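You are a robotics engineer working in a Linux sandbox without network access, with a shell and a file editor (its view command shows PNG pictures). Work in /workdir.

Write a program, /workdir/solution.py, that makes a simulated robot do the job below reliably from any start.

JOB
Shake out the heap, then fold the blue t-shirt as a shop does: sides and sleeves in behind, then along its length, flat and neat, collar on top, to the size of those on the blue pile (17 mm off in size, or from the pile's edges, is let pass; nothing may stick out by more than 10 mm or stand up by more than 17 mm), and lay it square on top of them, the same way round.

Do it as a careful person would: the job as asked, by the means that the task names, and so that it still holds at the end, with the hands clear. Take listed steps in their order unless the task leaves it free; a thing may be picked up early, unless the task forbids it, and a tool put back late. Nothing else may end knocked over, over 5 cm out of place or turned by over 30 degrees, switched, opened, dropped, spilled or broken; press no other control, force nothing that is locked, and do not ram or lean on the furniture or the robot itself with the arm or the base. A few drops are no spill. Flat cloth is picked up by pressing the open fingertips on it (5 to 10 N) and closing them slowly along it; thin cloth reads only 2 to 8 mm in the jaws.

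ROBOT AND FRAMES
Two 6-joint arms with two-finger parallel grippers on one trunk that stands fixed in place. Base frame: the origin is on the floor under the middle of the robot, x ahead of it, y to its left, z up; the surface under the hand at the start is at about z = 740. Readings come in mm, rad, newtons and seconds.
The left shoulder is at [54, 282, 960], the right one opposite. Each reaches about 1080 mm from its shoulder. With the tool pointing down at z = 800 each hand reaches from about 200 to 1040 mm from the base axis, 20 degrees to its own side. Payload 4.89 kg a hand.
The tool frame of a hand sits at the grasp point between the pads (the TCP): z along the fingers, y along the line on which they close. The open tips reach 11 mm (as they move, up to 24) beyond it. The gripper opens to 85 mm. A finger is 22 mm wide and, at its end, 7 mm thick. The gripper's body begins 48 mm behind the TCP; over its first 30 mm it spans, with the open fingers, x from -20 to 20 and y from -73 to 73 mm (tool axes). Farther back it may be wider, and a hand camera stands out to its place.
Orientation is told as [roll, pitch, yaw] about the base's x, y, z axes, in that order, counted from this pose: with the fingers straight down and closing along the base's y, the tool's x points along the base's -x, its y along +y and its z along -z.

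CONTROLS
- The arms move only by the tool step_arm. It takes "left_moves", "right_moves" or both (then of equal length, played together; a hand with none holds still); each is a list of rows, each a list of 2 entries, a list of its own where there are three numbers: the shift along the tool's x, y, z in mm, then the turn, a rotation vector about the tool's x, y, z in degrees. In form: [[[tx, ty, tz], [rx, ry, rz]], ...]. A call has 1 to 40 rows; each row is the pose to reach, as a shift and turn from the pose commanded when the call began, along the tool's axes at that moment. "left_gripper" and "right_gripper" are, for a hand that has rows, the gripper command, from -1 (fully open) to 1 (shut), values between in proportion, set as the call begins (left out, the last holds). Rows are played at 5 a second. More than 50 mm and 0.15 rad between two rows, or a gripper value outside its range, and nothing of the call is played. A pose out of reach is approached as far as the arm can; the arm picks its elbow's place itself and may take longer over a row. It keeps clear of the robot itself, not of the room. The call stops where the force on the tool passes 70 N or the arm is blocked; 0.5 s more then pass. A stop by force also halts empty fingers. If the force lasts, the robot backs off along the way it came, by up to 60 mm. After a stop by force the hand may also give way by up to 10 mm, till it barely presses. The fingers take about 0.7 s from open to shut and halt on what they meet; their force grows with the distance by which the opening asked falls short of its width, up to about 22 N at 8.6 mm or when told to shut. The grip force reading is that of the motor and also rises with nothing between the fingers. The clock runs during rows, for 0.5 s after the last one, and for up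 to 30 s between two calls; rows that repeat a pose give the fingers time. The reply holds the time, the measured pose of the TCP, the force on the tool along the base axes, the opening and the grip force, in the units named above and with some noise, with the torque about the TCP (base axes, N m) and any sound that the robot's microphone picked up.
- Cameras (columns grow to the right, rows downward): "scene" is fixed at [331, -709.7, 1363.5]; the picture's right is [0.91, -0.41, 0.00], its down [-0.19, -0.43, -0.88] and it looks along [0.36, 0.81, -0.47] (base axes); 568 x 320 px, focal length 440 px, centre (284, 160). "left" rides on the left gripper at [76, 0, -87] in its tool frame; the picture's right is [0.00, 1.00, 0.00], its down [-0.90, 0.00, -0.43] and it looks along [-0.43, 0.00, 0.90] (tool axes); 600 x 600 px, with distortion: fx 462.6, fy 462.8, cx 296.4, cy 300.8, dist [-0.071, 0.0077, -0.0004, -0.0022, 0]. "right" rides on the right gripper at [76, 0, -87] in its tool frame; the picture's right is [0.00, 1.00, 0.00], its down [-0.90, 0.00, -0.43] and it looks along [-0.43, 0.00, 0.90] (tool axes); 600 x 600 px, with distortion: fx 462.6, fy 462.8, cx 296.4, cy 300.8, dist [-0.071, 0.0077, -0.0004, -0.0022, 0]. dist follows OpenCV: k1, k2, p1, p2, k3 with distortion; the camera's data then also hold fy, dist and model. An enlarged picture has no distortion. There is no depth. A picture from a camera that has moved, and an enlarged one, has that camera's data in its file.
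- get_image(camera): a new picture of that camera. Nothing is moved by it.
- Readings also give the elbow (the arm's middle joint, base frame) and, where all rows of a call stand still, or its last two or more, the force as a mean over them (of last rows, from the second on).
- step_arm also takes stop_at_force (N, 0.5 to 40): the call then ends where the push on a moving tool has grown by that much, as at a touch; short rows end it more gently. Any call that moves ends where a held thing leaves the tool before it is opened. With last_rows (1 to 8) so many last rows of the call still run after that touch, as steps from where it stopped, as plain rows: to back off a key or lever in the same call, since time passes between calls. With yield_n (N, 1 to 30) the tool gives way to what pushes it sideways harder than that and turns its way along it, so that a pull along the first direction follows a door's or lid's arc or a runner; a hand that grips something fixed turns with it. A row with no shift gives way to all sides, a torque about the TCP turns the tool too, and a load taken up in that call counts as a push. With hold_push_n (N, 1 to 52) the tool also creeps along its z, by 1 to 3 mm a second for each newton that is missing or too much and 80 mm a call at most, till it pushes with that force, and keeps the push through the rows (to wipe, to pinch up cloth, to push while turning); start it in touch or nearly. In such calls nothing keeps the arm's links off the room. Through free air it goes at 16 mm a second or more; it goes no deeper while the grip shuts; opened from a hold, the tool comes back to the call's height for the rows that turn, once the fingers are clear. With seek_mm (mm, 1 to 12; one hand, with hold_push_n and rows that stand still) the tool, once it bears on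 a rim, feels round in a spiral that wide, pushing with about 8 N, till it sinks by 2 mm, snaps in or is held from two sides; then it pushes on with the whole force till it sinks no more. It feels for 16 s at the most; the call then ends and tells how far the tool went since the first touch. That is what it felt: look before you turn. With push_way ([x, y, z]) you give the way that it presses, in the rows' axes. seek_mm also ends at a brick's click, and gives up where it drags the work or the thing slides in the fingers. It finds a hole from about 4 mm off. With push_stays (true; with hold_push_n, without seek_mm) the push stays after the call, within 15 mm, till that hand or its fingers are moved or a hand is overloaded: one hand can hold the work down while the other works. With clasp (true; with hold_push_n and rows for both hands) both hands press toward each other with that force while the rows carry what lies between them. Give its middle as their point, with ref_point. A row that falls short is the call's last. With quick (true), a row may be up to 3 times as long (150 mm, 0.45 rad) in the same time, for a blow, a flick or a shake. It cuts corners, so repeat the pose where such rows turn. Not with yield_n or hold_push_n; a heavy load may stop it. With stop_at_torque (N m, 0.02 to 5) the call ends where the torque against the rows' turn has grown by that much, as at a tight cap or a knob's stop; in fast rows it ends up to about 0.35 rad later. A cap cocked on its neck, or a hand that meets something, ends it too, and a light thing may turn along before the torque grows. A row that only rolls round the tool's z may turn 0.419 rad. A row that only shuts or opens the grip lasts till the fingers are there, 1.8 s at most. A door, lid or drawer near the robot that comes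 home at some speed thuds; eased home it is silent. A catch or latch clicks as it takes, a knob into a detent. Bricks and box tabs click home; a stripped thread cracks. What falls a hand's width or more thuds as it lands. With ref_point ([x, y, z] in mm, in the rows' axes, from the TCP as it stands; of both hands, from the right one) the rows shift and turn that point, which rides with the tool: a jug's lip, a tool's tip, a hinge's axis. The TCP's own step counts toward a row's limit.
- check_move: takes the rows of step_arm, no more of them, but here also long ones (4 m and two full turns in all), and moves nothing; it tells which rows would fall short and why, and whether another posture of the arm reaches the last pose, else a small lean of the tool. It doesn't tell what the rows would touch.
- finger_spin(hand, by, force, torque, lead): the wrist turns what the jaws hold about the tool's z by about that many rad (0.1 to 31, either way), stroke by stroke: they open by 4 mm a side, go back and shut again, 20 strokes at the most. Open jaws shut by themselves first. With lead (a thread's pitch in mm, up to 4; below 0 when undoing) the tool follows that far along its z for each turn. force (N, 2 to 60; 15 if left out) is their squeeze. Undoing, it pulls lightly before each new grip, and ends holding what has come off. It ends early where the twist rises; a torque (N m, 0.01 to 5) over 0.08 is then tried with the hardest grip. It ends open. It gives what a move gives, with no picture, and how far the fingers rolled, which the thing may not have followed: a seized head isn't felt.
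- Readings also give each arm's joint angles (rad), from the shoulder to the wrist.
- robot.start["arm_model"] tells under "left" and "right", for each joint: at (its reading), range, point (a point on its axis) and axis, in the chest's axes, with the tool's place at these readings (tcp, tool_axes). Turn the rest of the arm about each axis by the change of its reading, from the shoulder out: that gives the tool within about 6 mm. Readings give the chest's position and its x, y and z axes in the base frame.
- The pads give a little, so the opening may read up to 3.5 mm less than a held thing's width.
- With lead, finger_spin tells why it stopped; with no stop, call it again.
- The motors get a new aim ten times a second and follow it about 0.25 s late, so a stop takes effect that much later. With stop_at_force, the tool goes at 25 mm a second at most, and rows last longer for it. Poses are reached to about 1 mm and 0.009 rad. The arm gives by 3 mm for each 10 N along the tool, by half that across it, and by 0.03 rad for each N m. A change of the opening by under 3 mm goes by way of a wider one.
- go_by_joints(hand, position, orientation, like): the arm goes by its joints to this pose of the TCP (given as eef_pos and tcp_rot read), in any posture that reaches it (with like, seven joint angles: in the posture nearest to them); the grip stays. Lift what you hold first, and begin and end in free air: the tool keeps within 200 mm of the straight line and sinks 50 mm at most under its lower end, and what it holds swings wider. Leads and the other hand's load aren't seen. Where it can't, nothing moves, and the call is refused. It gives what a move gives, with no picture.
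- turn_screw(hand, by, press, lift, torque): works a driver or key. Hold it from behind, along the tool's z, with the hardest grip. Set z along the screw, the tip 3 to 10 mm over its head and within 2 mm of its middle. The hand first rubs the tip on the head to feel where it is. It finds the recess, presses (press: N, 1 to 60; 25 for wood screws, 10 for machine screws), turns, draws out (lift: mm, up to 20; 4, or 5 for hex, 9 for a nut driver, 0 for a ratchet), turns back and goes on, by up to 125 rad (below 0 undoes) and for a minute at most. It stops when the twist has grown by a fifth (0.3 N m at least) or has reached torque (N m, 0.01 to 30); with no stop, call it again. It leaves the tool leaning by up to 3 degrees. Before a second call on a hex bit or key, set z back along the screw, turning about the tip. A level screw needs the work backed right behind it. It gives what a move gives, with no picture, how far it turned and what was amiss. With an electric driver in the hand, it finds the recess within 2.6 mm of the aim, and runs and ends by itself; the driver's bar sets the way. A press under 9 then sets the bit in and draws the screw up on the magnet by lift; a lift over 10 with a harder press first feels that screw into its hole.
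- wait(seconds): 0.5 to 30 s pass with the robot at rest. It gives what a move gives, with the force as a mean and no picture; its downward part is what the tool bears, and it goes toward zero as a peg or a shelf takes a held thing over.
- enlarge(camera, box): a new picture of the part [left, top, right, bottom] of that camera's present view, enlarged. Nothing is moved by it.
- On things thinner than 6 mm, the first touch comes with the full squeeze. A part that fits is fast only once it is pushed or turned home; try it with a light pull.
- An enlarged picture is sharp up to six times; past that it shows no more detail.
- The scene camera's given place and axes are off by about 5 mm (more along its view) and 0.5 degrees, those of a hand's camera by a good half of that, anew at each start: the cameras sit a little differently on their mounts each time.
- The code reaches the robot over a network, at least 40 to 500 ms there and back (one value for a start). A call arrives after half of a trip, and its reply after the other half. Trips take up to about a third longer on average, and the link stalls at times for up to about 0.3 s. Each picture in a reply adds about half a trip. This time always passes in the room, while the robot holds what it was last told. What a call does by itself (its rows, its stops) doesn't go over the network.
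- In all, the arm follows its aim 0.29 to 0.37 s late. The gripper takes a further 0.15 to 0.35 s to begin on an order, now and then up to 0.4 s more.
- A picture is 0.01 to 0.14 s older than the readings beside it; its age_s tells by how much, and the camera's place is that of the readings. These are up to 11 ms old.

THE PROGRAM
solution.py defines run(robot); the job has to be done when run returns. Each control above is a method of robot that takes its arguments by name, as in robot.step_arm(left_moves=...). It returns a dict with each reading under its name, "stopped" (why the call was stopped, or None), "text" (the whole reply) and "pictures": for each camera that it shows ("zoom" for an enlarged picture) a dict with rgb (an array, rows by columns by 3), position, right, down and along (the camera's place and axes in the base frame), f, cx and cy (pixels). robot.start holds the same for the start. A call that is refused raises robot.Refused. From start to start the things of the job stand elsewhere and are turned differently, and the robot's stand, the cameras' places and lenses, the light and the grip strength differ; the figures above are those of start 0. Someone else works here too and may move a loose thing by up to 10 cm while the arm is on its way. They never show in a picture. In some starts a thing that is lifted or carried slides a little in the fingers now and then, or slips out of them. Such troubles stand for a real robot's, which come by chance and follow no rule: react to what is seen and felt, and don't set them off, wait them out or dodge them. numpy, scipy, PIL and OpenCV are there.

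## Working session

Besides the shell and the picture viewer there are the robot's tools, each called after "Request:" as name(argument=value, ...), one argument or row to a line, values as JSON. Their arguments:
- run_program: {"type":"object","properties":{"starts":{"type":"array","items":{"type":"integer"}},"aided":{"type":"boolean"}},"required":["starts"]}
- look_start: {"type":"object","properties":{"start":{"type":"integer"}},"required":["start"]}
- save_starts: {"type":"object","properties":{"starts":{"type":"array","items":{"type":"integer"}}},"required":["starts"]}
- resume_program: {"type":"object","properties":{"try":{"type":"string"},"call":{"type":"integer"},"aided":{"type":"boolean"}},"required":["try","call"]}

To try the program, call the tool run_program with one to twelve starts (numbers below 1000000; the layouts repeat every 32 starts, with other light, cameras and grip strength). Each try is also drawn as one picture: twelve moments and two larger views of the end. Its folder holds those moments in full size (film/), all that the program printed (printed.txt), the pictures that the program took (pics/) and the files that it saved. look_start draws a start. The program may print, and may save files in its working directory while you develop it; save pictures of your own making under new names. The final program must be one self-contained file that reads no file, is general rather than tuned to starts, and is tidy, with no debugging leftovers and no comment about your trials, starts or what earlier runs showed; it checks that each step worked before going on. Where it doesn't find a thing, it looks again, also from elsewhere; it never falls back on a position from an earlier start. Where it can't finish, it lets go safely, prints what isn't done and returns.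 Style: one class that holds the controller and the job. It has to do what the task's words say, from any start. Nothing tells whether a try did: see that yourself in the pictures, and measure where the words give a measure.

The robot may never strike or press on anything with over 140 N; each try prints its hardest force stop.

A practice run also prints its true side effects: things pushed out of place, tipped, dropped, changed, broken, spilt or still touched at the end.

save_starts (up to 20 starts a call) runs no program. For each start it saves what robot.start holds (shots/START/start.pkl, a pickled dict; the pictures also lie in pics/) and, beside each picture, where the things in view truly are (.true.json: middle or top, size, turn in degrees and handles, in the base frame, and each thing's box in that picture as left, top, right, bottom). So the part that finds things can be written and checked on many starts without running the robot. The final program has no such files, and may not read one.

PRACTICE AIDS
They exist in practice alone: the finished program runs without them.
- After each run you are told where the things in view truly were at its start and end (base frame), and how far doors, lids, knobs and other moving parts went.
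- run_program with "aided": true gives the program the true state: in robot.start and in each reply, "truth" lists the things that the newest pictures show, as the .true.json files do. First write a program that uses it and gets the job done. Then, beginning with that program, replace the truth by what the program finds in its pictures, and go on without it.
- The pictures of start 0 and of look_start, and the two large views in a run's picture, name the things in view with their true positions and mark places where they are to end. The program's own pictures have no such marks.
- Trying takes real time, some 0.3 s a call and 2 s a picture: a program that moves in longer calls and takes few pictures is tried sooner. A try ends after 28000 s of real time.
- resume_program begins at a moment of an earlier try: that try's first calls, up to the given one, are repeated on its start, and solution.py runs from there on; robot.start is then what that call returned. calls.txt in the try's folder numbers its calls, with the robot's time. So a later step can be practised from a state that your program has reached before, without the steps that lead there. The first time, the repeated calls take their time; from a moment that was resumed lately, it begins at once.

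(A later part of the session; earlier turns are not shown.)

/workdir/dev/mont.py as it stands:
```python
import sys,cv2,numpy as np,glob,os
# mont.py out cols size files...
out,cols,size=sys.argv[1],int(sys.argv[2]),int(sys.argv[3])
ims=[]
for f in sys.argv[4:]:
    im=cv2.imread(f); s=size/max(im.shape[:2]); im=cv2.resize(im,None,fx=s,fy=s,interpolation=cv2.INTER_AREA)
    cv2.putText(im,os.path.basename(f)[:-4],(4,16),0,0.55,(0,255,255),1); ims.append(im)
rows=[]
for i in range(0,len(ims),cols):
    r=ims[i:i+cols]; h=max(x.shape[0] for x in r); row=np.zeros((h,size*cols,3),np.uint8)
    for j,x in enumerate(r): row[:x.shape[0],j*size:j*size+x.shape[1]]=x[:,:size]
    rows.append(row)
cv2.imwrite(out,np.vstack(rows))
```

Request:
run_program(
  starts=[0,3,5,6,7,9,14,15],
  aided=true,
)

```text
start 0: the program ran to its end; ended at 144 s after 74 calls; force stops 2, the hardest at 70 N; side effects: none; picture: runs/006_start0/film.png
truly, at the start (base frame, mm): blue t-shirt middle [725.0, -27.0, 768.0], its own corners (two of the hem, then the upper outer ends) [[663.0, -6.0, 742.0], [687.0, -94.0, 742.0], [716.0, -123.0, 741.0], [686.0, 58.0, 741.0]], the middle of its top edge [824.0, -53.0, 742.0], 20% lying open; three-legged press stand middle [588.0, 325.0, 787.0], turned -90.0 degrees; brass press cap middle [574.0, 175.0, 757.0], turned 90.0 degrees; steel piston middle [659.0, 180.0, 755.0], turned 90.0 degrees; leaflet middle [833.0, 325.0, 873.0], turned -90.0 degrees; press crank middle [484.0, 176.0, 765.0], turned -90.0 degrees; threaded spindle middle [394.0, 200.0, 796.0], turned 90.0 degrees; brass thumb nut middle [474.0, 385.0, 747.0], turned 90.0 degrees; wide-holed die middle [394.0, 279.0, 763.0], turned 90.0 degrees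; rice dough roll middle [509.0, 480.0, 771.0], turned 90.0 degrees; fine-holed die middle [394.0, 361.0, 763.0], turned 90.0 degrees; wooden die board middle [394.0, 325.0, 758.0], turned -90.0 degrees; small steel saucer middle [509.0, 480.0, 745.0], turned 90.0 degrees; star die middle [394.0, 443.0, 763.0], turned 90.0 degrees; red tea towel middle [809.0, -341.0, 760.0], its own corners [[735.0, -352.0, 741.0], [830.0, -455.0, 741.0], [864.0, -275.0, 767.0], [818.0, -196.0, 741.0]], 19% lying open; tiffin fork middle [456.0, 618.0, 811.0], turned -90.0 degrees
truly, at the end (base frame, mm): blue t-shirt middle [377.0, -439.0, 746.0], its own corners (two of the hem, then the upper outer ends) [[374.0, -195.0, 742.0], [519.0, -450.0, 742.0], [309.0, -708.0, 742.0], [484.0, -260.0, 747.0]], the middle of its top edge [485.0, -522.0, 742.0], 57% lying open; threaded spindle middle [394.0, 200.0, 796.0], turned 90.0 degrees; wide-holed die middle [394.0, 279.0, 763.0], turned 90.0 degrees; fine-holed die middle [394.0, 361.0, 763.0], turned 90.0 degrees; three-legged press stand middle [588.0, 325.0, 787.0], turned -90.0 degrees; wooden die board middle [394.0, 325.0, 758.0], turned -90.0 degrees; brass thumb nut middle [474.0, 385.0, 747.0], turned 90.0 degrees; star die middle [394.0, 443.0, 763.0], turned 90.0 degrees; press crank middle [484.0, 176.0, 765.0], turned -90.0 degrees; rice dough roll middle [509.0, 480.0, 771.0], turned 90.0 degrees; brass press cap middle [574.0, 175.0, 757.0], turned 90.0 degrees

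start 3: the program ran to its end; ended at 163 s after 79 calls; force stops 4, the hardest at 70 N; side effects: none; picture: runs/006_start3/film.png
truly, at the start (base frame, mm): blue t-shirt middle [713.0, 9.0, 768.0], its own corners (two of the hem, then the upper outer ends) [[653.0, 36.0, 742.0], [668.0, -55.0, 742.0], [694.0, -86.0, 741.0], [682.0, 97.0, 741.0]], the middle of its top edge [808.0, -27.0, 742.0], 20% lying open; red tea towel middle [809.0, -292.0, 760.0], its own corners [[735.0, -302.0, 741.0], [830.0, -405.0, 741.0], [864.0, -225.0, 767.0], [818.0, -146.0, 741.0]], 19% lying open; leaflet middle [833.0, 375.0, 873.0], turned -90.0 degrees; three-legged press stand middle [588.0, 375.0, 787.0], turned -90.0 degrees; steel piston middle [659.0, 230.0, 755.0], turned 90.0 degrees; brass press cap middle [574.0, 225.0, 757.0], turned 90.0 degrees; folded blue t-shirt middle [413.0, -64.0, 771.0], turned -92.0 degrees; small steel saucer middle [509.0, 530.0, 745.0], turned 90.0 degrees; folded blue t-shirt middle [423.0, -63.0, 750.0], turned -95.0 degrees; yellow napkin middle [802.0, -577.0, 760.0], its own corners [[786.0, -508.0, 741.0], [845.0, -605.0, 741.0], [843.0, -666.0, 741.0], [718.0, -553.0, 741.0]], 23% lying open
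truly, at the end (base frame, mm): blue t-shirt middle [509.0, -376.0, 751.0], its own corners (two of the hem, then the upper outer ends) [[501.0, -166.0, 761.0], [394.0, -374.0, 744.0], [428.0, -575.0, 747.0], [529.0, -463.0, 758.0]], the middle of its top edge [505.0, -530.0, 746.0], 43% lying open; threaded spindle middle [394.0, 250.0, 796.0], turned 90.0 degrees; wide-holed die middle [394.0, 329.0, 763.0], turned 90.0 degrees; three-legged press stand middle [588.0, 375.0, 787.0], turned -90.0 degrees; fine-holed die middle [394.0, 411.0, 763.0], turned 90.0 degrees; wooden die board middle [394.0, 375.0, 758.0], turned -90.0 degrees; brass thumb nut middle [474.0, 435.0, 747.0], turned 90.0 degrees; star die middle [394.0, 493.0, 763.0], turned 90.0 degrees; press crank middle [484.0, 226.0, 765.0], turned -90.0 degrees; rice dough roll middle [509.0, 530.0, 771.0], turned 90.0 degrees

start 5: the program ran to its end; ended at 163 s after 80 calls; force stops 5, the hardest at 70 N; side effects: none; picture: runs/006_start5/film.png
truly, at the start (base frame, mm): blue t-shirt middle [705.0, 296.0, 768.0], its own corners (two of the hem, then the upper outer ends) [[640.0, 302.0, 742.0], [685.0, 222.0, 742.0], [720.0, 201.0, 741.0], [646.0, 369.0, 741.0]], the middle of its top edge [807.0, 295.0, 742.0], 20% lying open; threaded spindle middle [394.0, 550.0, 796.0], turned 90.0 degrees; three-legged press stand middle [588.0, 675.0, 787.0], turned -90.0 degrees; press crank middle [484.0, 526.0, 765.0], turned -90.0 degrees; brass press cap middle [574.0, 525.0, 757.0], turned 90.0 degrees; wide-holed die middle [394.0, 629.0, 763.0], turned 90.0 degrees; steel piston middle [659.0, 530.0, 755.0], turned 90.0 degrees; red tea towel middle [809.0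, 8.0, 760.0], its own corners [[735.0, -2.0, 741.0], [830.0, -105.0, 741.0], [864.0, 75.0, 767.0], [818.0, 154.0, 741.0]], 19% lying open; folded blue t-shirt middle [424.0, 197.0, 771.0], turned -73.0 degrees; wooden die board middle [394.0, 675.0, 758.0], turned -90.0 degrees; fine-holed die middle [394.0, 711.0, 763.0], turned 90.0 degrees; folded blue t-shirt middle [433.0, 208.0, 750.0], turned -75.0 degrees; brass thumb nut middle [474.0, 735.0, 747.0], turned 90.0 degrees; leaflet middle [833.0, 675.0, 873.0], turned -90.0 degrees; rice dough roll middle [509.0, 830.0, 771.0], turned 90.0 degrees; star die middle [394.0, 793.0, 763.0], turned 90.0 degrees
truly, at the end (base frame, mm): blue t-shirt middle [551.0, -378.0, 763.0], its own corners (two of the hem, then the upper outer ends) [[676.0, -243.0, 746.0], [632.0, -461.0, 760.0], [321.0, -407.0, 750.0], [557.0, -385.0, 741.0]], the middle of its top edge [505.0, -409.0, 742.0], 29% lying open

start 6: the program ran to its end; ended at 151 s after 79 calls; force stops 3, the hardest at 70 N; side effects: none; picture: runs/006_start6/film.png
truly, at the start (base frame, mm): blue t-shirt middle [707.0, 97.0, 768.0], its own corners (two of the hem, then the upper outer ends) [[644.0, 115.0, 742.0], [673.0, 28.0, 742.0], [704.0, 1.0, 741.0], [663.0, 179.0, 741.0]], the middle of its top edge [807.0, 77.0, 742.0], 20% lying open; red tea towel middle [759.0, -192.0, 760.0], its own corners [[685.0, -202.0, 741.0], [780.0, -305.0, 741.0], [814.0, -125.0, 767.0], [768.0, -46.0, 741.0]], 19% lying open; brass press cap middle [524.0, 325.0, 757.0], turned 90.0 degrees; threaded spindle middle [344.0, 350.0, 796.0], turned 90.0 degrees; press crank middle [434.0, 326.0, 765.0], turned -90.0 degrees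; three-legged press stand middle [538.0, 475.0, 787.0], turned -90.0 degrees; steel piston middle [609.0, 330.0, 755.0], turned 90.0 degrees; wide-holed die middle [344.0, 429.0, 763.0], turned 90.0 degrees; yellow napkin middle [752.0, -477.0, 760.0], its own corners [[736.0, -408.0, 741.0], [795.0, -505.0, 741.0], [793.0, -566.0, 741.0], [668.0, -453.0, 741.0]], 23% lying open; leaflet middle [783.0, 475.0, 873.0], turned -90.0 degrees; folded blue t-shirt middle [363.0, 32.0, 771.0], turned -89.0 degrees; wooden die board middle [344.0, 475.0, 758.0], turned -90.0 degrees; brass thumb nut middle [424.0, 535.0, 747.0], turned 90.0 degrees; fine-holed die middle [344.0, 511.0, 763.0], turned 90.0 degrees; folded blue t-shirt middle [373.0, 36.0, 750.0], turned -92.0 degrees
truly, at the end (base frame, mm): blue t-shirt middle [504.0, -617.0, 771.0], its own corners (two of the hem, then the upper outer ends) [[546.0, -547.0, 742.0], [552.0, -503.0, 780.0], [287.0, -648.0, 750.0], [591.0, -560.0, 755.0]], the middle of its top edge [474.0, -562.0, 745.0], 30% lying open; threaded spindle middle [344.0, 350.0, 796.0], turned 90.0 degrees; three-legged press stand middle [538.0, 475.0, 787.0], turned -90.0 degrees; wide-holed die middle [344.0, 429.0, 763.0], turned 90.0 degrees; fine-holed die middle [344.0, 511.0, 763.0], turned 90.0 degrees; brass thumb nut middle [424.0, 535.0, 747.0], turned 90.0 degrees; wooden die board middle [344.0, 475.0, 758.0], turned -90.0 degrees; press crank middle [434.0, 326.0, 765.0], turned -90.0 degrees; rice dough roll middle [459.0, 630.0, 771.0], turned 90.0 degrees; star die middle [344.0, 593.0, 763.0], turned 90.0 degrees; brass press cap middle [524.0, 325.0, 757.0], turned 90.0 degrees

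start 7: the program ran to its end; ended at 152 s after 79 calls; force stops 1, the hardest at 70 N; side effects: none; picture: runs/006_start7/film.png
truly, at the start (base frame, mm): blue t-shirt middle [678.0, 44.0, 768.0], its own corners (two of the hem, then the upper outer ends) [[615.0, 62.0, 742.0], [644.0, -25.0, 742.0], [674.0, -52.0, 741.0], [634.0, 126.0, 741.0]], the middle of its top edge [778.0, 24.0, 742.0], 20% lying open; steel piston middle [609.0, 280.0, 755.0], turned 90.0 degrees; leaflet middle [783.0, 425.0, 873.0], turned -90.0 degrees; red tea towel middle [759.0, -242.0, 760.0], its own corners [[685.0, -252.0, 741.0], [780.0, -355.0, 741.0], [814.0, -175.0, 767.0], [768.0, -96.0, 741.0]], 19% lying open; brass press cap middle [524.0, 275.0, 757.0], turned 90.0 degrees; three-legged press stand middle [538.0, 425.0, 787.0], turned -90.0 degrees; press crank middle [434.0, 276.0, 765.0], turned -90.0 degrees; threaded spindle middle [344.0, 300.0, 796.0], turned 90.0 degrees; yellow napkin middle [752.0, -527.0, 760.0], its own corners [[736.0, -458.0, 741.0], [795.0, -555.0, 741.0], [793.0, -616.0, 741.0], [668.0, -503.0, 741.0]], 23% lying open; wide-holed die middle [344.0, 379.0, 763.0], turned 90.0 degrees; brass thumb nut middle [424.0, 485.0, 747.0], turned 90.0 degrees
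truly, at the end (base frame, mm): blue t-shirt middle [496.0, -645.0, 766.0], its own corners (two of the hem, then the upper outer ends) [[571.0, -557.0, 742.0], [587.0, -564.0, 754.0], [258.0, -671.0, 754.0], [595.0, -601.0, 747.0]], the middle of its top edge [452.0, -679.0, 763.0], 26% lying open; threaded spindle middle [344.0, 300.0, 796.0], turned 90.0 degrees; three-legged press stand middle [538.0, 425.0, 787.0], turned -90.0 degrees; wide-holed die middle [344.0, 379.0, 763.0], turned 90.0 degrees; fine-holed die middle [344.0, 461.0, 763.0], turned 90.0 degrees; brass thumb nut middle [424.0, 485.0, 747.0], turned 90.0 degrees; wooden die board middle [344.0, 425.0, 758.0], turned -90.0 degrees; press crank middle [434.0, 276.0, 765.0], turned -90.0 degrees; rice dough roll middle [459.0, 580.0, 771.0], turned 90.0 degrees; star die middle [344.0, 543.0, 763.0], turned 90.0 degrees; brass press cap middle [524.0, 275.0, 757.0], turned 90.0 degrees

start 9: the program ran to its end; ended at 147 s after 65 calls; force stops 1, the hardest at 70 N; side effects: none; picture: runs/006_start9/film.png
truly, at the start (base frame, mm): blue t-shirt middle [711.0, 397.0, 768.0], its own corners (two of the hem, then the upper outer ends) [[652.0, 425.0, 742.0], [665.0, 334.0, 742.0], [690.0, 302.0, 741.0], [682.0, 485.0, 741.0]], the middle of its top edge [806.0, 360.0, 742.0], 20% lying open; threaded spindle middle [394.0, 650.0, 796.0], turned 90.0 degrees; press crank middle [484.0, 626.0, 765.0], turned -90.0 degrees; brass press cap middle [574.0, 625.0, 757.0], turned 90.0 degrees; steel piston middle [659.0, 630.0, 755.0], turned 90.0 degrees; three-legged press stand middle [588.0, 775.0, 787.0], turned -90.0 degrees; wide-holed die middle [394.0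, 729.0, 763.0], turned 90.0 degrees; folded blue t-shirt middle [419.0, 328.0, 771.0], turned -80.0 degrees; folded blue t-shirt middle [430.0, 340.0, 750.0], turned -83.0 degrees; wooden die board middle [394.0, 775.0, 758.0], turned -90.0 degrees; red tea towel middle [809.0, 108.0, 760.0], its own corners [[735.0, 98.0, 741.0], [830.0, -5.0, 741.0], [864.0, 175.0, 767.0], [818.0, 254.0, 741.0]], 19% lying open; leaflet middle [833.0, 775.0, 873.0], turned -90.0 degrees; yellow napkin middle [802.0, -177.0, 760.0], its own corners [[786.0, -108.0, 741.0], [845.0, -205.0, 741.0], [843.0, -266.0, 741.0], [718.0, -153.0, 741.0]], 23% lying open
truly, at the end (base frame, mm): blue t-shirt middle [385.0, -4.0, 749.0], its own corners (two of the hem, then the upper outer ends) [[469.0, -18.0, 759.0], [330.0, -249.0, 749.0], [581.0, -94.0, 755.0], [279.0, 96.0, 773.0]], the middle of its top edge [451.0, 37.0, 742.0], 49% lying open; threaded spindle middle [394.0, 650.0, 796.0], turned 90.0 degrees; wooden die board middle [394.0, 775.0, 758.0], turned -90.0 degrees; press crank middle [484.0, 626.0, 765.0], turned -90.0 degrees

start 14: the program crashed; ended at 3 s after 3 calls; force stops 0; side effects: none; picture: runs/006_start14/film.png
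truly, at the start (base frame, mm): blue t-shirt middle [755.0, 112.0, 768.0], its own corners (two of the hem, then the upper outer ends) [[693.0, 132.0, 742.0], [718.0, 44.0, 742.0], [748.0, 16.0, 741.0], [714.0, 196.0, 741.0]], the middle of its top edge [854.0, 89.0, 742.0], 21% lying open; three-legged press stand middle [638.0, 475.0, 787.0], turned -90.0 degrees; brass press cap middle [624.0, 325.0, 757.0], turned 90.0 degrees; steel piston middle [709.0, 330.0, 755.0], turned 90.0 degrees; press crank middle [534.0, 326.0, 765.0], turned -90.0 degrees; leaflet middle [883.0, 475.0, 873.0], turned -90.0 degrees; brass thumb nut middle [524.0, 535.0, 747.0], turned 90.0 degrees; small steel saucer middle [559.0, 630.0, 745.0], turned 90.0 degrees; folded blue t-shirt middle [474.0, 84.0, 771.0], turned -104.0 degrees; folded blue t-shirt middle [484.0, 84.0, 750.0], turned -107.0 degrees
truly, at the end (base frame, mm): blue t-shirt middle [755.0, 112.0, 768.0], its own corners (two of the hem, then the upper outer ends) [[693.0, 132.0, 742.0], [718.0, 44.0, 742.0], [748.0, 16.0, 741.0], [714.0, 196.0, 741.0]], the middle of its top edge [854.0, 89.0, 742.0], 21% lying open
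Traceback (most recent call last):
  File "solution.py", line 330, in run
    Exp(robot).run()
    ~~~~~~~~~~~~~~^^
  File "solution.py", line 299, in run
    off = vec(*self.truth['red tea towel']['centre'][:2]) - [809, -341]
               ~~~~~~~~~~^^^^^^^^^^^^^^^^^
KeyError: 'red tea towel'

start 15: the program ran to its end; ended at 132 s after 73 calls; force stops 4, the hardest at 70 N; side effects: tee pile was pushed out of place; picture: runs/006_start15/film.png
truly, at the start (base frame, mm): blue t-shirt middle [733.0, 114.0, 768.0], its own corners (two of the hem, then the upper outer ends) [[669.0, 129.0, 742.0], [701.0, 43.0, 742.0], [732.0, 17.0, 741.0], [686.0, 194.0, 741.0]], the middle of its top edge [833.0, 97.0, 742.0], 20% lying open; three-legged press stand middle [588.0, 475.0, 787.0], turned -90.0 degrees; folded blue t-shirt middle [436.0, -43.0, 771.0], turned -89.0 degrees; threaded spindle middle [394.0, 350.0, 796.0], turned 90.0 degrees; brass press cap middle [574.0, 325.0, 757.0], turned 90.0 degrees; folded blue t-shirt middle [446.0, -39.0, 750.0], turned -92.0 degrees; press crank middle [484.0, 326.0, 765.0], turned -90.0 degrees; wide-holed die middle [394.0, 429.0, 763.0], turned 90.0 degrees; steel piston middle [659.0, 330.0, 755.0], turned 90.0 degrees; brass thumb nut middle [474.0, 535.0, 747.0], turned 90.0 degrees; fine-holed die middle [394.0, 511.0, 763.0], turned 90.0 degrees; red tea towel middle [809.0, -192.0, 760.0], its own corners [[735.0, -202.0, 741.0], [830.0, -305.0, 741.0], [864.0, -125.0, 767.0], [818.0, -46.0, 741.0]], 19% lying open; wooden die board middle [394.0, 475.0, 758.0], turned -90.0 degrees; leaflet middle [833.0, 475.0, 873.0], turned -90.0 degrees; rice dough roll middle [509.0, 630.0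, 771.0], turned 90.0 degrees; star die middle [394.0, 593.0, 763.0], turned 90.0 degrees
truly, at the end (base frame, mm): blue t-shirt middle [408.0, -295.0, 747.0], its own corners (two of the hem, then the upper outer ends) [[628.0, -154.0, 742.0], [592.0, -466.0, 753.0], [333.0, -519.0, 746.0], [340.0, -66.0, 786.0]], the middle of its top edge [377.0, -290.0, 746.0], 73% lying open; threaded spindle middle [394.0, 350.0, 796.0], turned 90.0 degrees; wide-holed die middle [394.0, 429.0, 763.0], turned 90.0 degrees; fine-holed die middle [394.0, 511.0, 763.0], turned 90.0 degrees; three-legged press stand middle [588.0, 475.0, 787.0], turned -90.0 degrees; wooden die board middle [394.0, 475.0, 758.0], turned -90.0 degrees; star die middle [394.0, 593.0, 763.0], turned 90.0 degrees; brass thumb nut middle [474.0, 535.0, 747.0], turned 90.0 degrees; press crank middle [484.0, 326.0, 765.0], turned -90.0 degrees; rice dough roll middle [509.0, 630.0, 771.0], turned 90.0 degrees; brass press cap middle [574.0, 325.0, 757.0], turned 90.0 degrees
```

```bash
cd /workdir; for d in $(ls -d runs/006*); do echo $d; tail -1 $d/log.txt | cut -c1-60; done; ls runs/006_start0; cat runs/006_start0/log.txt | cut -c1-400
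```

```text
runs/006_start0
[143.6 s, real 622] end l:[428.0, 300.0, 398.0] F[-1.2, -0.6
runs/006_start14
runs/006_start15
[132.0 s, real 674] end l:[426.0, 450.0, 395.0] F[0.4, -0.1,
runs/006_start3
[162.2 s, real 495] end l:[429.0, 350.0, 399.0] F[-0.5, 0.5,
runs/006_start5
[162.7 s, real 679] end l:[429.0, 648.0, 403.0] F[-0.7, -0.1
runs/006_start6
[150.7 s, real 686] end l:[430.0, 451.0, 399.0] F[0.2, -0.3,
runs/006_start7
[151.5 s, real 709] end l:[428.0, 397.0, 397.0] F[-0.4, -0.7
runs/006_start9
[146.6 s, real 709] end l:[437.0, 749.0, 396.0] F[-0.6, -0.5
calls.txt
film
film.png
log.txt
pics
printed.txt
solution.py
top01_heap.png
top02_line1.png
top03_line2.png
top04_diag.png
top05_open.png
   truth {'centre': [725.0, -27.0, 768.0], 'corners': [[639.0, 56.0, 753.0], [704.0, -137.0, 751.0], [839.0, -82.0, 747.0], [735.0, 72.0, 778.0]], 'top_z': 813.0, 'own_corners': [[663.0, -6.0, 742.0], [687.0, -94.0, 742.0], [716.0, -123.0, 741.0], [686.0, 58.0, 741.0]], 'lies_open': 0.2, 'neck': [824.0, -53.0, 742.0]}
[11.0 s, real 25] pressed l:[430.0, 300.0, 400.0] F[0.3, 0.6, 0.2] w85.4 g0.2 r:[713.0, -126.0, 1.0] F[-0.8, -1.0, 3.8] w40.0 g0.4
[17.0 s, real 85] shut l:[430.0, 300.0, 400.0] F[0.1, 0.5, 0.2] w85.4 g0.1 r:[714.0, -126.0, 2.0] F[1.0, -0.3, 7.0] w4.5 g4.1
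[23.3 s, real 138] hung l:[430.0, 300.0, 400.0] F[0.0, 0.1, 0.0] w85.4 g0.0 r:[504.0, -703.0, 561.0] F[-0.4, 0.3, 0.3] w4.3 g3.1
[26.2 s, real 158] shaken l:[430.0, 300.0, 400.0] F[0.3, 0.3, 0.3] w85.4 g0.0 r:[505.0, -701.0, 581.0] F[0.3, -0.8, -0.5] w4.3 g3.6
   truth {'centre': [513.0, -676.0, 1072.0], 'corners': [[473.0, -735.0, 1041.0], [559.0, -720.0, 922.0], [554.0, -630.0, 947.0], [454.0, -620.0, 941.0]], 'top_z': 1339.0, 'own_corners': [[521.0, -693.0, 848.0], [499.0, -722.0, 1014.0], [507.0, -693.0, 1320.0], [552.0, -680.0, 867.0]], 'lies_open': 0.1, 'neck': [474.0, -706.0, 1089.0]}
[34.3 s, real 224] laid l:[431.0, 300.0, 400.0] F[-0.4, 0.1, 0.3] w85.4 g0.0 r:[499.0, -205.0, 104.0] F[0.0, 0.4, 0.1] w50.1 g0.0
   truth {'centre': [528.0, -414.0, 754.0], 'corners': [[492.0, -173.0, 776.0], [526.0, -636.0, 756.0], [609.0, -587.0, 752.0], [522.0, -178.0, 753.0]], 'top_z': 784.0, 'own_corners': [[534.0, -640.0, 749.0], [503.0, -480.0, 776.0], [499.0, -191.0, 765.0], [582.0, -609.0, 748.0]], 'lies_open': 0.35, 'neck': [475.0, -410.0, 763.0]}
[43.7 s, real 244] pressed l:[431.0, 300.0, 400.0] F[-0.3, -0.3, 0.2] w85.4 g0.0 r:[540.0, -627.0, 1.0] F[-0.4, 0.0, 1.4] w39.9 g0.6
[45.5 s, real 257] shut l:[430.0, 300.0, 400.0] F[0.3, -1.2, 0.3] w85.4 g0.2 r:[540.0, -627.0, 2.0] F[-1.2, 0.3, 7.1] w3.4 g21.8
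[48.9 s, real 285] hung l:[431.0, 300.0, 400.0] F[-0.2, -0.8, 0.4] w85.4 g0.1 r:[500.0, -703.0, 558.0] F[-0.5, 0.0, -0.4] w3.4 g22.0
[51.1 s, real 298] shaken l:[431.0, 300.0, 400.0] F[-0.5, -0.1, 0.0] w85.4 g0.1 r:[500.0, -703.0, 577.0] F[0.4, 0.1, -0.6] w3.4 g22.0
   truth {'centre': [500.0, -676.0, 1069.0], 'corners': [[434.0, -586.0, 879.0], [462.0, -763.0, 1067.0], [572.0, -718.0, 1085.0], [443.0, -575.0, 842.0]], 'top_z': 1332.0, 'own_corners': [[499.0, -716.0, 1318.0], [471.0, -768.0, 1061.0], [447.0, -590.0, 836.0], [525.0, -760.0, 1109.0]], 'lies_open': 0.12, 'neck': [491.0, -644.0, 991.0]}
[58.7 s, real 347] laid l:[431.0, 300.0, 400.0] F[0.4, -0.3, 0.3] w85.4 g0.0 r:[499.0, -204.0, 100.0] F[-0.6, -0.3, -0.4] w50.3 g0.1
   truth {'centre': [505.0, -411.0, 756.0], 'corners': [[423.0, -596.0, 742.0], [539.0, -625.0, 754.0], [523.0, -187.0, 758.0], [465.0, -187.0, 751.0]], 'top_z': 806.0, 'own_corners': [[493.0, -209.0, 768.0], [396.0, -392.0, 742.0], [432.0, -603.0, 741.0], [485.0, -365.0, 793.0]], 'lies_open': 0.41, 'neck': [526.0, -491.0, 752.0]}
   STOPPED stopped in row 20 (left hand): the force on the tool passed its limit at 70 N (the readings are from after the stop); the commanded pose is now the measured one
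[71.1 s, real 366] pressed l:[301.0, -87.0, 37.0] F[-0.7, 0.0, 1.8] w39.9 g0.6 r:[529.0, -618.0, 32.0] F[-0.1, 0.4, 0.0] w40.2 g0.0
   STOPPED stopped in row 2 (left hand): the held thing left the tool; the commanded pose is now the measured one
[73.1 s, real 372] shut l:[301.0, -87.0, 38.0] F[-0.4, 0.0, 3.1] w0.1 g12.3 r:[529.0, -617.0, 30.0] F[-0.4, -0.9, 0.4] w0.0 g15.1
   STOPPED stopped in row 3 (left hand): the held thing left the tool; the commanded pose is now the measured one
[74.2 s, real 374] lifted l:[315.0, -94.0, 49.0] F[0.2, 0.6, -0.7] w0.1 g17.8 r:[535.0, -621.0, 43.0] F[0.6, 0.5, -1.5] w0.0 g15.7
   half 224 tension -0.1
   half 233 tension -0.2
   half 242 tension 0.0
   half 251 tension -0.2
   half 260 tension -0.0
   half 269 tension -0.6
   half 278 tension 0.2
   half 287 tension 0.3
   half 296 tension 0.0
   half 305 tension 0.4
   half 314 tension 0.4
   half 323 tension -0.0
   half 332 tension 0.2
   half 341 tension 0.1
[95.1 s, real 398] shaken l:[649.0, -119.0, 420.0] F[0.1, -0.3, -1.2] w0.1 g18.3 r:[648.0, -791.0, 420.0] F[0.3, -0.3, -1.2] w0.0 g15.9
   truth {'centre': [505.0, -411.0, 756.0], 'corners': [[423.0, -596.0, 742.0], [539.0, -625.0, 750.0], [523.0, -187.0, 758.0], [465.0, -187.0, 751.0]], 'top_z': 806.0, 'own_corners': [[493.0, -209.0, 768.0], [396.0, -392.0, 742.0], [432.0, -603.0, 741.0], [485.0, -365.0, 793.0]], 'lies_open': 0.41, 'neck': [526.0, -491.0, 752.0]}
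   STOPPED stopped in row 13 (left hand): the force on the tool passed its limit at 70 N (the readings are from after the stop); the commanded pose is now the measured one
[102.0 s, real 416] laid l:[334.0, -119.0, 131.0] F[-0.2, 0.4, 0.8] w50.0 g0.0 r:[332.0, -790.0, 124.0] F[0.0, 0.0, 0.7] w50.1 g0.0
   truth {'centre': [505.0, -411.0, 756.0], 'corners': [[423.0, -596.0, 742.0], [539.0, -625.0, 750.0], [523.0, -187.0, 758.0], [465.0, -187.0, 751.0]], 'top_z': 806.0, 'own_corners': [[493.0, -209.0, 768.0], [396.0, -392.0, 742.0], [432.0, -603.0, 741.0], [485.0, -365.0, 793.0]], 'lies_open': 0.41, 'neck': [526.0, -491.0, 752.0]}
[114.2 s, real 438] pressed l:[541.0, -252.0, 2.0] F[-0.3, 0.8, 2.9] w40.2 g0.2 r:[442.0, -591.0, 2.0] F[-0.4, 0.3, 0.6] w39.9 g0.1
[116.8 s, real 459] shut l:[542.0, -252.0, 4.0] F[-1.0, 1.6, 5.9] w2.5 g21.8 r:[442.0, -592.0, 2.0] F[0.3, 0.8, 4.7] w4.3 g22.0
[120.0 s, real 490] lifted l:[648.0, -302.0, 397.0] F[-0.7, -0.1, -1.0] w2.5 g21.7 r:[653.0, -608.0, 397.0] F[0.1, 0.3, 0.1] w4.3 g21.9
   half 162 tension 0.2
   half 171 tension -0.1
   half 180 tension -0.3
   half 189 tension -0.1
   half 198 tension 0.2
   half 207 tension 0.9
   half 216 tension 1.1
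   half 225 tension 1.6
   half 234 tension 3.3
[132.9 s, real 574] shaken l:[648.0, -227.0, 417.0] F[0.1, -1.5, 0.3] w2.5 g21.6 r:[653.0, -682.0, 421.0] F[-0.4, 2.3, -0.2] w4.3 g22.2
   truth {'centre': [656.0, -420.0, 1091.0], 'corners': [[650.0, -176.0, 1062.0], [653.0, -706.0, 1165.0], [653.0, -706.0, 1165.0], [660.0, -178.0, 1063.0]], 'top_z': 1180.0, 'own_corners': [[650.0, -176.0, 1062.0], [653.0, -440.0, 943.0], [654.0, -699.0, 1157.0], [662.0, -249.0, 995.0]], 'lies_open': 0.14, 'neck': [659.0, -507.0, 993.0]}
[139.8 s, real 616] laid l:[308.0, -226.0, 101.0] F[0.0, 0.2, -0.7] w50.3 g0.0 r:[311.0, -683.0, 103.0] F[-0.2, 0.1, 0.2] w50.1 g0.1
   truth {'centre': [377.0, -439.0, 746.0], 'corners': [[288.0, -245.0, 749.0], [294.0, -706.0, 749.0], [480.0, -577.0, 742.0], [477.0, -250.0, 747.0]], 'top_z': 775.0, 'own_corners': [[374.0, -195.0, 742.0], [519.0, -450.0, 742.0], [309.0, -708.0, 742.0], [484.0, -260.0, 747.0]], 'lies_open': 0.57, 'neck': [485.0, -522.0, 742.0]}
[143.6 s, real 622] end l:[428.0, 300.0, 398.0] F[-1.2, -0.6, 0.0] w85.1 g0.0 r:[538.0, -455.0, 492.0] F[-0.5, -0.3, 0.3] w85.0 g0.0
```

```bash
cd /workdir; python3 dev/mont.py view/a.png 4 420 runs/006_start{0,3,5,9,15}/top0[2-5]*.png; for s in 3 5 6 7 9 15; do echo == $s; grep -A1 -E "STOPPED.*70 N|off" runs/006_start$s/log.txt | grep -v "^--" | cut -c1-230 | head -8; done
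```

```text
== 3
   STOPPED stopped in row 23 (left hand): the force on the tool passed its limit at 70 N (the readings are from after the stop); the commanded pose is now the measured one
[73.4 s, real 344] pressed l:[497.0, -10.0, 37.0] F[0.2, -0.9, 2.0] w42.5 g0.2 r:[421.0, -570.0, 32.0] F[0.1, -0.6, 0.5] w40.5 g0.0
   STOPPED stopped in row 13 (left hand): the force on the tool passed its limit at 70 N (the readings are from after the stop); the commanded pose is now the measured one
[108.2 s, real 403] laid l:[336.0, -70.0, 131.0] F[0.0, 0.8, -0.2] w50.0 g0.0 r:[338.0, -742.0, 131.0] F[-0.4, 0.3, 0.0] w49.8 g0.1
   STOPPED stopped in row 15 (left hand): the force on the tool passed its limit at 70 N (the readings are from after the stop); the commanded pose is now the measured one
[121.4 s, real 423] pressed l:[283.0, -34.0, 36.0] F[-1.0, 0.2, 2.9] w41.2 g0.3 r:[574.0, -551.0, 33.0] F[0.4, 0.4, 1.3] w40.6 g0.1
   STOPPED stopped in row 13 (left hand): the force on the tool passed its limit at 70 N (the readings are from after the stop); the commanded pose is now the measured one
[158.0 s, real 489] laid l:[330.0, -96.0, 129.0] F[0.2, -0.2, -0.3] w50.1 g0.1 r:[326.0, -717.0, 121.0] F[-0.2, -0.4, -0.5] w49.4 g0.0
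== 5
   STOPPED stopped in row 18 (right hand): the force on the tool passed its limit at 70 N (the readings are from after the stop); the commanded pose is now the measured one
[64.1 s, real 340] laid l:[429.0, 649.0, 401.0] F[-0.6, -0.8, 0.7] w85.2 g0.0 r:[499.0, 131.0, 111.0] F[0.7, -0.5, -0.6] w50.1 g0.1
   STOPPED stopped in row 20 (left hand): the force on the tool passed its limit at 70 N (the readings are from after the stop); the commanded pose is now the measured one
[77.3 s, real 360] pressed l:[303.0, 264.0, 38.0] F[0.8, 0.8, 1.6] w41.8 g1.1 r:[568.0, -339.0, 28.0] F[1.3, -0.8, 0.3] w39.7 g0.0
   STOPPED stopped in row 13 (left hand): the force on the tool passed its limit at 70 N (the readings are from after the stop); the commanded pose is now the measured one
[108.8 s, real 409] laid l:[342.0, 232.0, 129.0] F[-0.6, 0.6, -0.7] w49.9 g0.0 r:[340.0, -441.0, 130.0] F[0.4, 0.3, 0.5] w50.7 g0.0
   STOPPED stopped in row 20 (left hand): the force on the tool passed its limit at 70 N (the readings are from after the stop); the commanded pose is now the measured one
[122.3 s, real 438] pressed l:[299.0, 261.0, 12.0] F[0.0, -1.6, 2.8] w55.7 g0.6 r:[566.0, -340.0, 0.0] F[-0.7, -0.6, 1.0] w40.4 g0.2
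== 6
   STOPPED stopped in row 16 (left hand): the force on the tool passed its limit at 70 N (the readings are from after the stop); the commanded pose is now the measured one
[69.9 s, real 404] pressed l:[230.0, 62.0, 34.0] F[-3.4, 1.4, 6.4] w42.3 g1.4 r:[448.0, -374.0, 24.0] F[0.4, 0.0, -0.4] w39.8 g0.1
   off right 19 ['stops so far: 1, the hardest at 70 N']
[74.2 s, real 432] shut l:[230.0, 62.0, 34.0] F[-0.7, 2.4, 5.7] w0.1 g30.2 r:[448.0, -374.0, 5.0] F[0.0, 0.3, 5.2] w1.5 g38.0
   STOPPED stopped in row 13 (left hand): the force on the tool passed its limit at 70 N (the readings are from after the stop); the commanded pose is now the measured one
[103.5 s, real 632] laid l:[273.0, 29.0, 124.0] F[-0.7, -0.4, 0.0] w50.7 g0.0 r:[277.0, -647.0, 126.0] F[0.6, 0.3, 0.1] w50.0 g0.0
   off left 265 ['left hand out of reach, approached as far as the arm can: row 21 (row 21: joint 3 at its end (1 is at the shoulder); short by 21.0 mm and 0.017 rad)', 'stops so far: 2, the hardest at 70 N']
   off right 157 ['left hand out of reach, approached as far as the arm can: row 21 (row 21: joint 3 at its end (1 is at the shoulder); short by 21.0 mm and 0.017 rad)', 'stops so far: 2, the hardest at 70 N']
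== 7
   STOPPED stopped in row 13 (right hand): the force on the tool passed its limit at 70 N (the readings are from after the stop); the commanded pose is now the measured one
[105.4 s, real 634] laid l:[279.0, -15.0, 122.0] F[-1.0, -0.2, -0.4] w50.2 g0.2 r:[278.0, -691.0, 125.0] F[-0.2, -0.2, 0.4] w49.9 g0.0
   off left 299 ['left hand out of reach, approached as far as the arm can: row 19 (row 19: the arm would meet the other arm; short by 7.0 mm and 0.017 rad)', 'stops so far: 1, the hardest at 70 N']
   off right 166 ['left hand out of reach, approached as far as the arm can: row 19 (row 19: the arm would meet the other arm; short by 7.0 mm and 0.017 rad)', 'stops so far: 1, the hardest at 70 N']
   off left 295 ['stops so far: 1, the hardest at 70 N']
   off right 162 ['stops so far: 1, the hardest at 70 N']
[117.6 s, real 653] pressed l:[308.0, -433.0, 188.0] F[0.0, 0.3, 0.6] w40.5 g0.1 r:[606.0, -661.0, 161.0] F[-0.3, -0.1, 0.0] w40.3 g0.0
== 9
   STOPPED stopped in row 13 (left hand): the force on the tool passed its limit at 70 N (the readings are from after the stop); the commanded pose is now the measured one
[102.2 s, real 492] laid l:[342.0, 256.0, 130.0] F[-0.6, -0.8, -0.6] w50.2 g0.0 r:[339.0, -268.0, 126.0] F[-0.1, -0.3, 0.5] w49.5 g0.0
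   off left 9 ['stops so far: 1, the hardest at 70 N']
[125.3 s, real 599] lifted l:[653.0, 170.0, 392.0] F[0.0, 0.0, -0.5] w3.5 g37.7 r:[649.0, -179.0, 397.0] F[0.5, 0.8, 0.1] w2.1 g5.8
   off left 10 ['stops so far: 1, the hardest at 70 N']
[135.8 s, real 662] shaken l:[656.0, 225.0, 413.0] F[0.9, -2.0, -0.5] w3.5 g37.8 r:[647.0, -240.0, 419.0] F[0.6, 2.2, -0.6] w2.1 g6.7
   off left 8 ['stops so far: 1, the hardest at 70 N']
   truth {'centre': [385.0, -4.0, 749.0], 'corners': [[265.0, 158.0, 756.0], [324.0, -253.0, 757.0], [591.0, -101.0, 755.0], [497.0, 91.0, 753.0]], 'top_z': 786.0, 'own_corners': [[469.0, -18.0, 759.0], [330.0, -249.0, 749.0], [58
== 15
   STOPPED stopped in row 18 (right hand): the force on the tool passed its limit at 70 N (the readings are from after the stop); the commanded pose is now the measured one
[30.3 s, real 247] laid l:[432.0, 449.0, 401.0] F[-0.2, -0.1, 0.5] w85.1 g0.0 r:[506.0, -56.0, 130.0] F[-0.7, 0.3, -0.2] w49.5 g0.1
   STOPPED stopped in row 15 (left hand): the force on the tool passed its limit at 70 N (the readings are from after the stop); the commanded pose is now the measured one
[64.2 s, real 391] pressed l:[269.0, 62.0, 37.0] F[-1.3, 0.7, 2.8] w40.4 g0.7 r:[522.0, -445.0, 25.0] F[-0.6, -0.6, 0.4] w40.1 g0.1
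   off right 16 ['stops so far: 2, the hardest at 70 N']
[67.0 s, real 405] shut l:[269.0, 61.0, 37.0] F[-1.0, 0.2, 5.1] w0.1 g10.2 r:[522.0, -446.0, 9.0] F[0.6, -0.8, -0.1] w0.0 g15.5
   STOPPED stopped in row 13 (left hand): the force on the tool passed its limit at 70 N (the readings are from after the stop); the commanded pose is now the measured one
[93.3 s, real 455] laid l:[336.0, 35.0, 131.0] F[0.8, -1.3, -0.2] w49.8 g0.1 r:[330.0, -639.0, 122.0] F[-0.8, -1.1, 0.1] w49.5 g0.0
```

View /workdir/view/a.png

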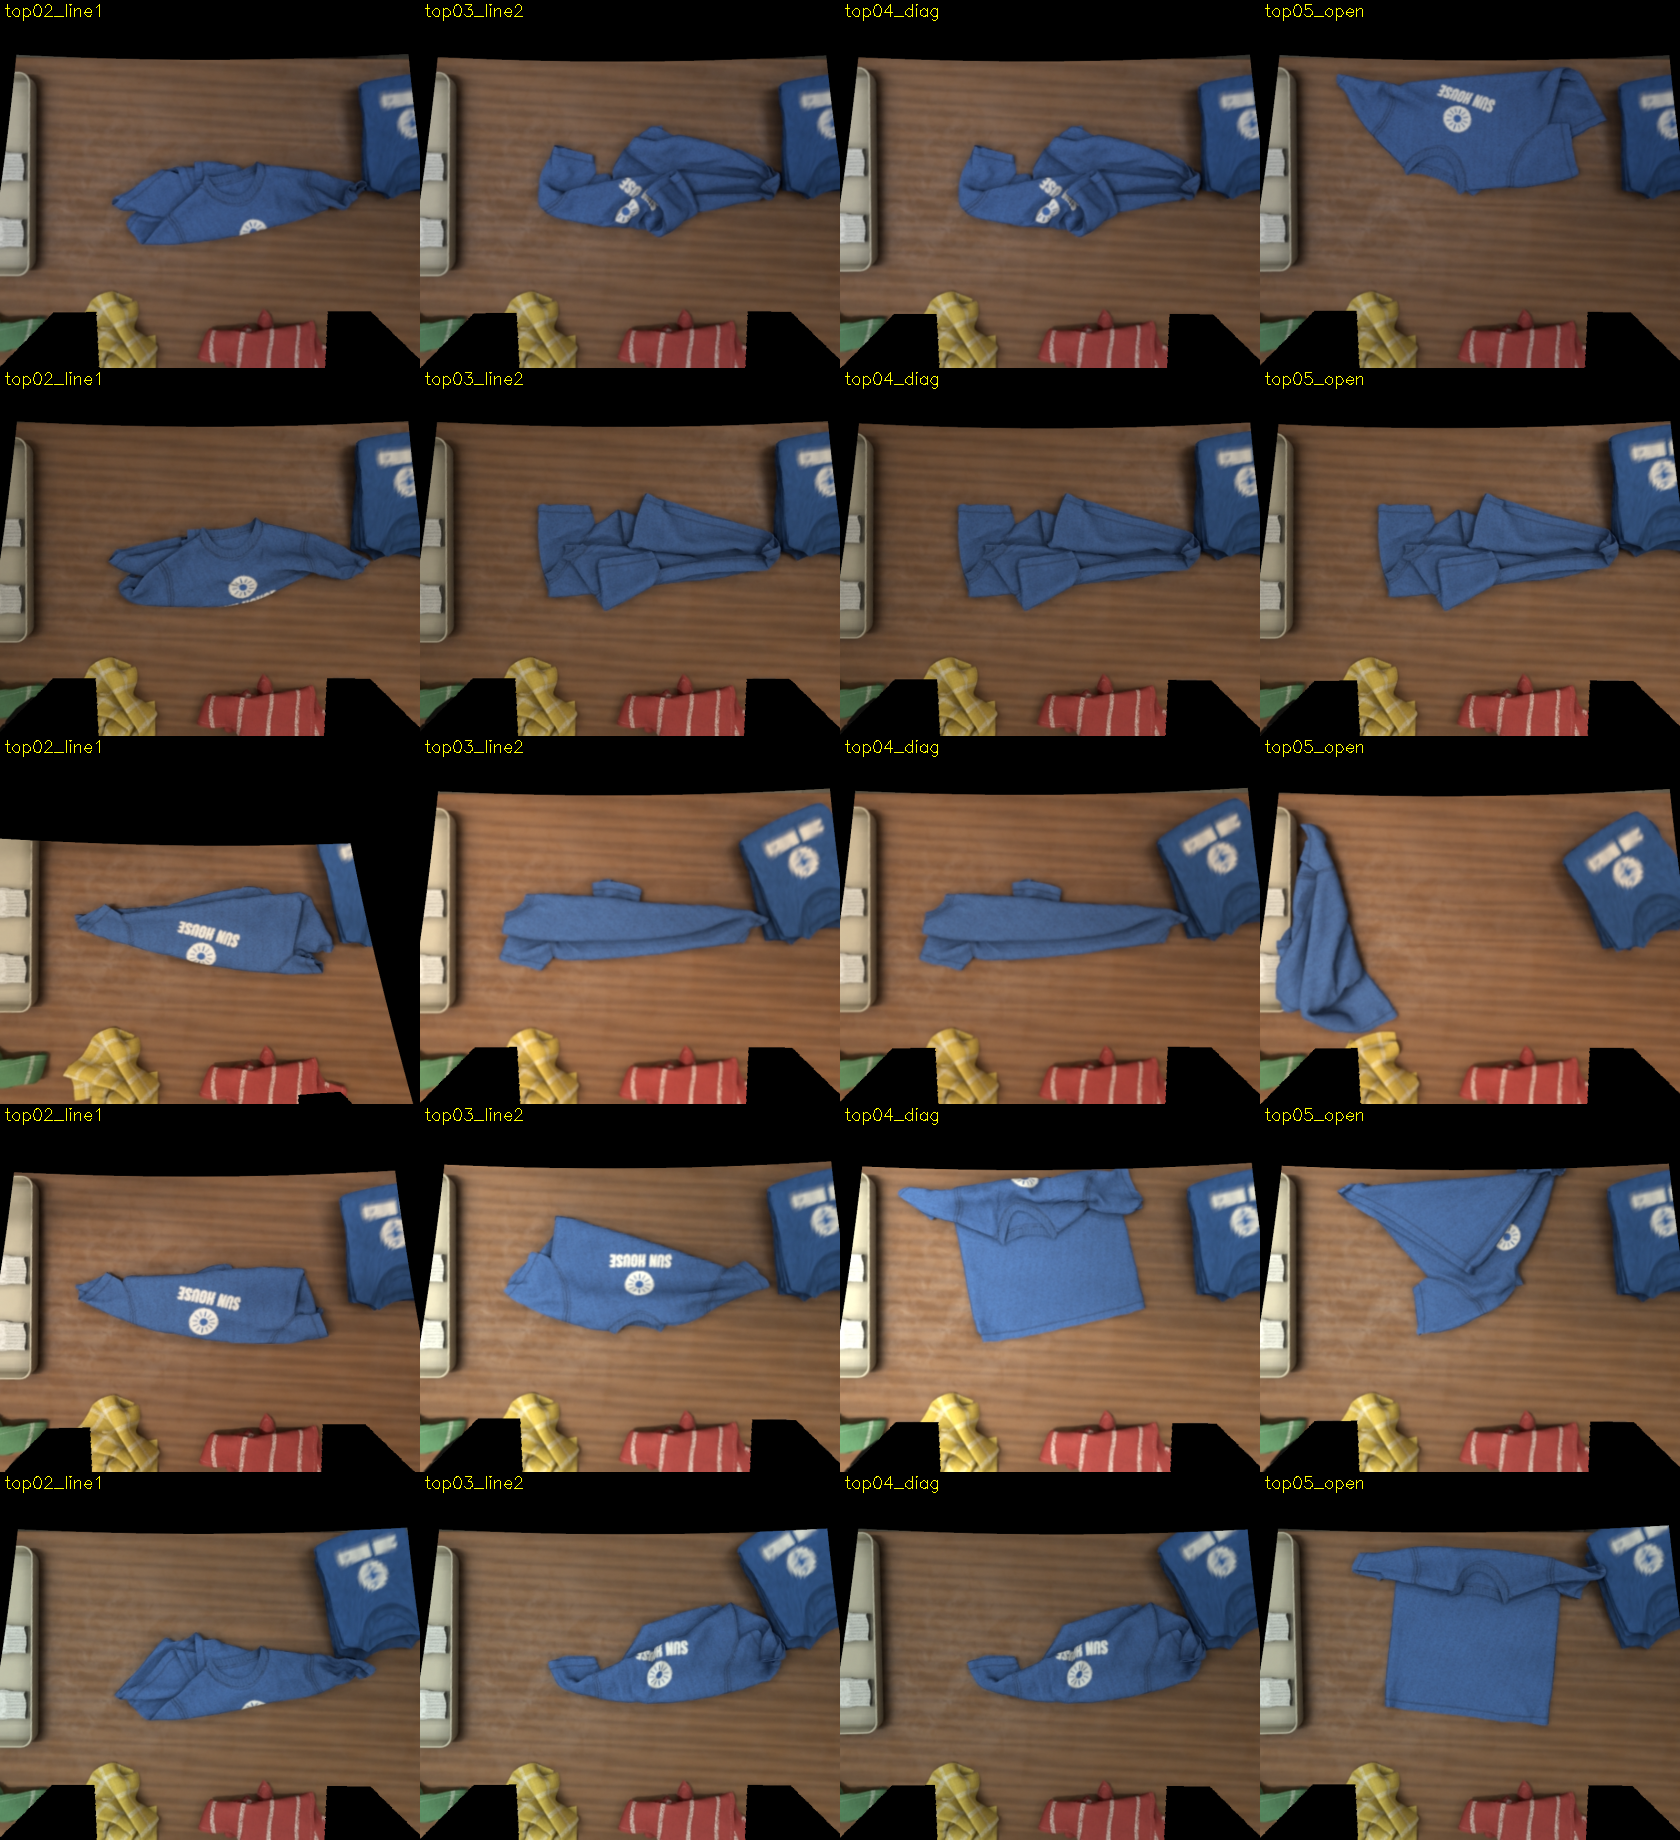

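```bash
cd /workdir; python3 dev/mont.py view/a.png 2 800 runs/006_start9/top04*.png runs/006_start15/top05*.png; cat runs/006_start9/calls.txt | tr '\n' ';' ; grep -A1 "102.2" runs/006_start9/log.txt
```

```text
1 3.7 s step_arm;2 3.9 s get_image;3 4.1 s get_image;4 7.5 s step_arm;5 7.6 s get_image;6 12.1 s step_arm;7 13.4 s step_arm;8 19.4 s step_arm;9 24.4 s step_arm;10 26.4 s step_arm;11 26.5 s get_image;12 31.0 s step_arm;13 33.2 s step_arm;14 34.4 s step_arm;15 37.6 s step_arm;16 37.8 s get_image;17 42.2 s step_arm;18 47.2 s step_arm;19 48.5 s step_arm;20 50.7 s step_arm;21 54.7 s step_arm;22 56.7 s step_arm;23 56.8 s get_image;24 61.3 s step_arm;25 64.0 s step_arm;26 65.2 s step_arm;27 68.4 s step_arm;28 68.5 s get_image;29 71.2 s step_arm;30 75.6 s step_arm;31 76.8 s step_arm;32 82.8 s step_arm;33 86.0 s step_arm;34 87.2 s step_arm;35 88.5 s step_arm;36 89.7 s step_arm;37 90.9 s step_arm;38 92.1 s step_arm;39 93.3 s step_arm;40 95.3 s step_arm;41 95.5 s get_image;42 99.0 s step_arm;43 101.0 s step_arm;44 102.2 s step_arm;45 106.0 s step_arm;46 106.2 s get_image;47 108.7 s step_arm;48 114.5 s step_arm;49 115.7 s step_arm;50 121.7 s step_arm;51 125.3 s step_arm;52 126.5 s step_arm;53 127.8 s step_arm;54 129.0 s step_arm;55 130.2 s step_arm;56 131.4 s step_arm;57 132.6 s step_arm;58 133.8 s step_arm;59 135.8 s step_arm;60 135.9 s get_image;61 139.4 s step_arm;62 141.4 s step_arm;63 142.6 s step_arm;64 146.6 s step_arm;65 146.7 s get_image;[102.2 s, real 492] laid l:[342.0, 256.0, 130.0] F[-0.6, -0.8, -0.6] w50.2 g0.0 r:[339.0, -268.0, 126.0] F[-0.1, -0.3, 0.5] w49.5 g0.0
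   truth {'centre': [394.0, -33.0, 747.0], 'corners': [[276.0, 138.0, 743.0], [322.0, -291.0, 748.0], [604.0, -132.0, 742.0], [542.0, 173.0, 742.0]], 'top_z': 780.0, 'own_corners': [[542.0, 173.0, 742.0], [603.0, -131.0, 752.0], [326.0, -281.0, 753.0], [346.0, 153.0, 747.0]], 'lies_open': 0.66, 'neck': [403.0, -49.0, 746.0]}
```

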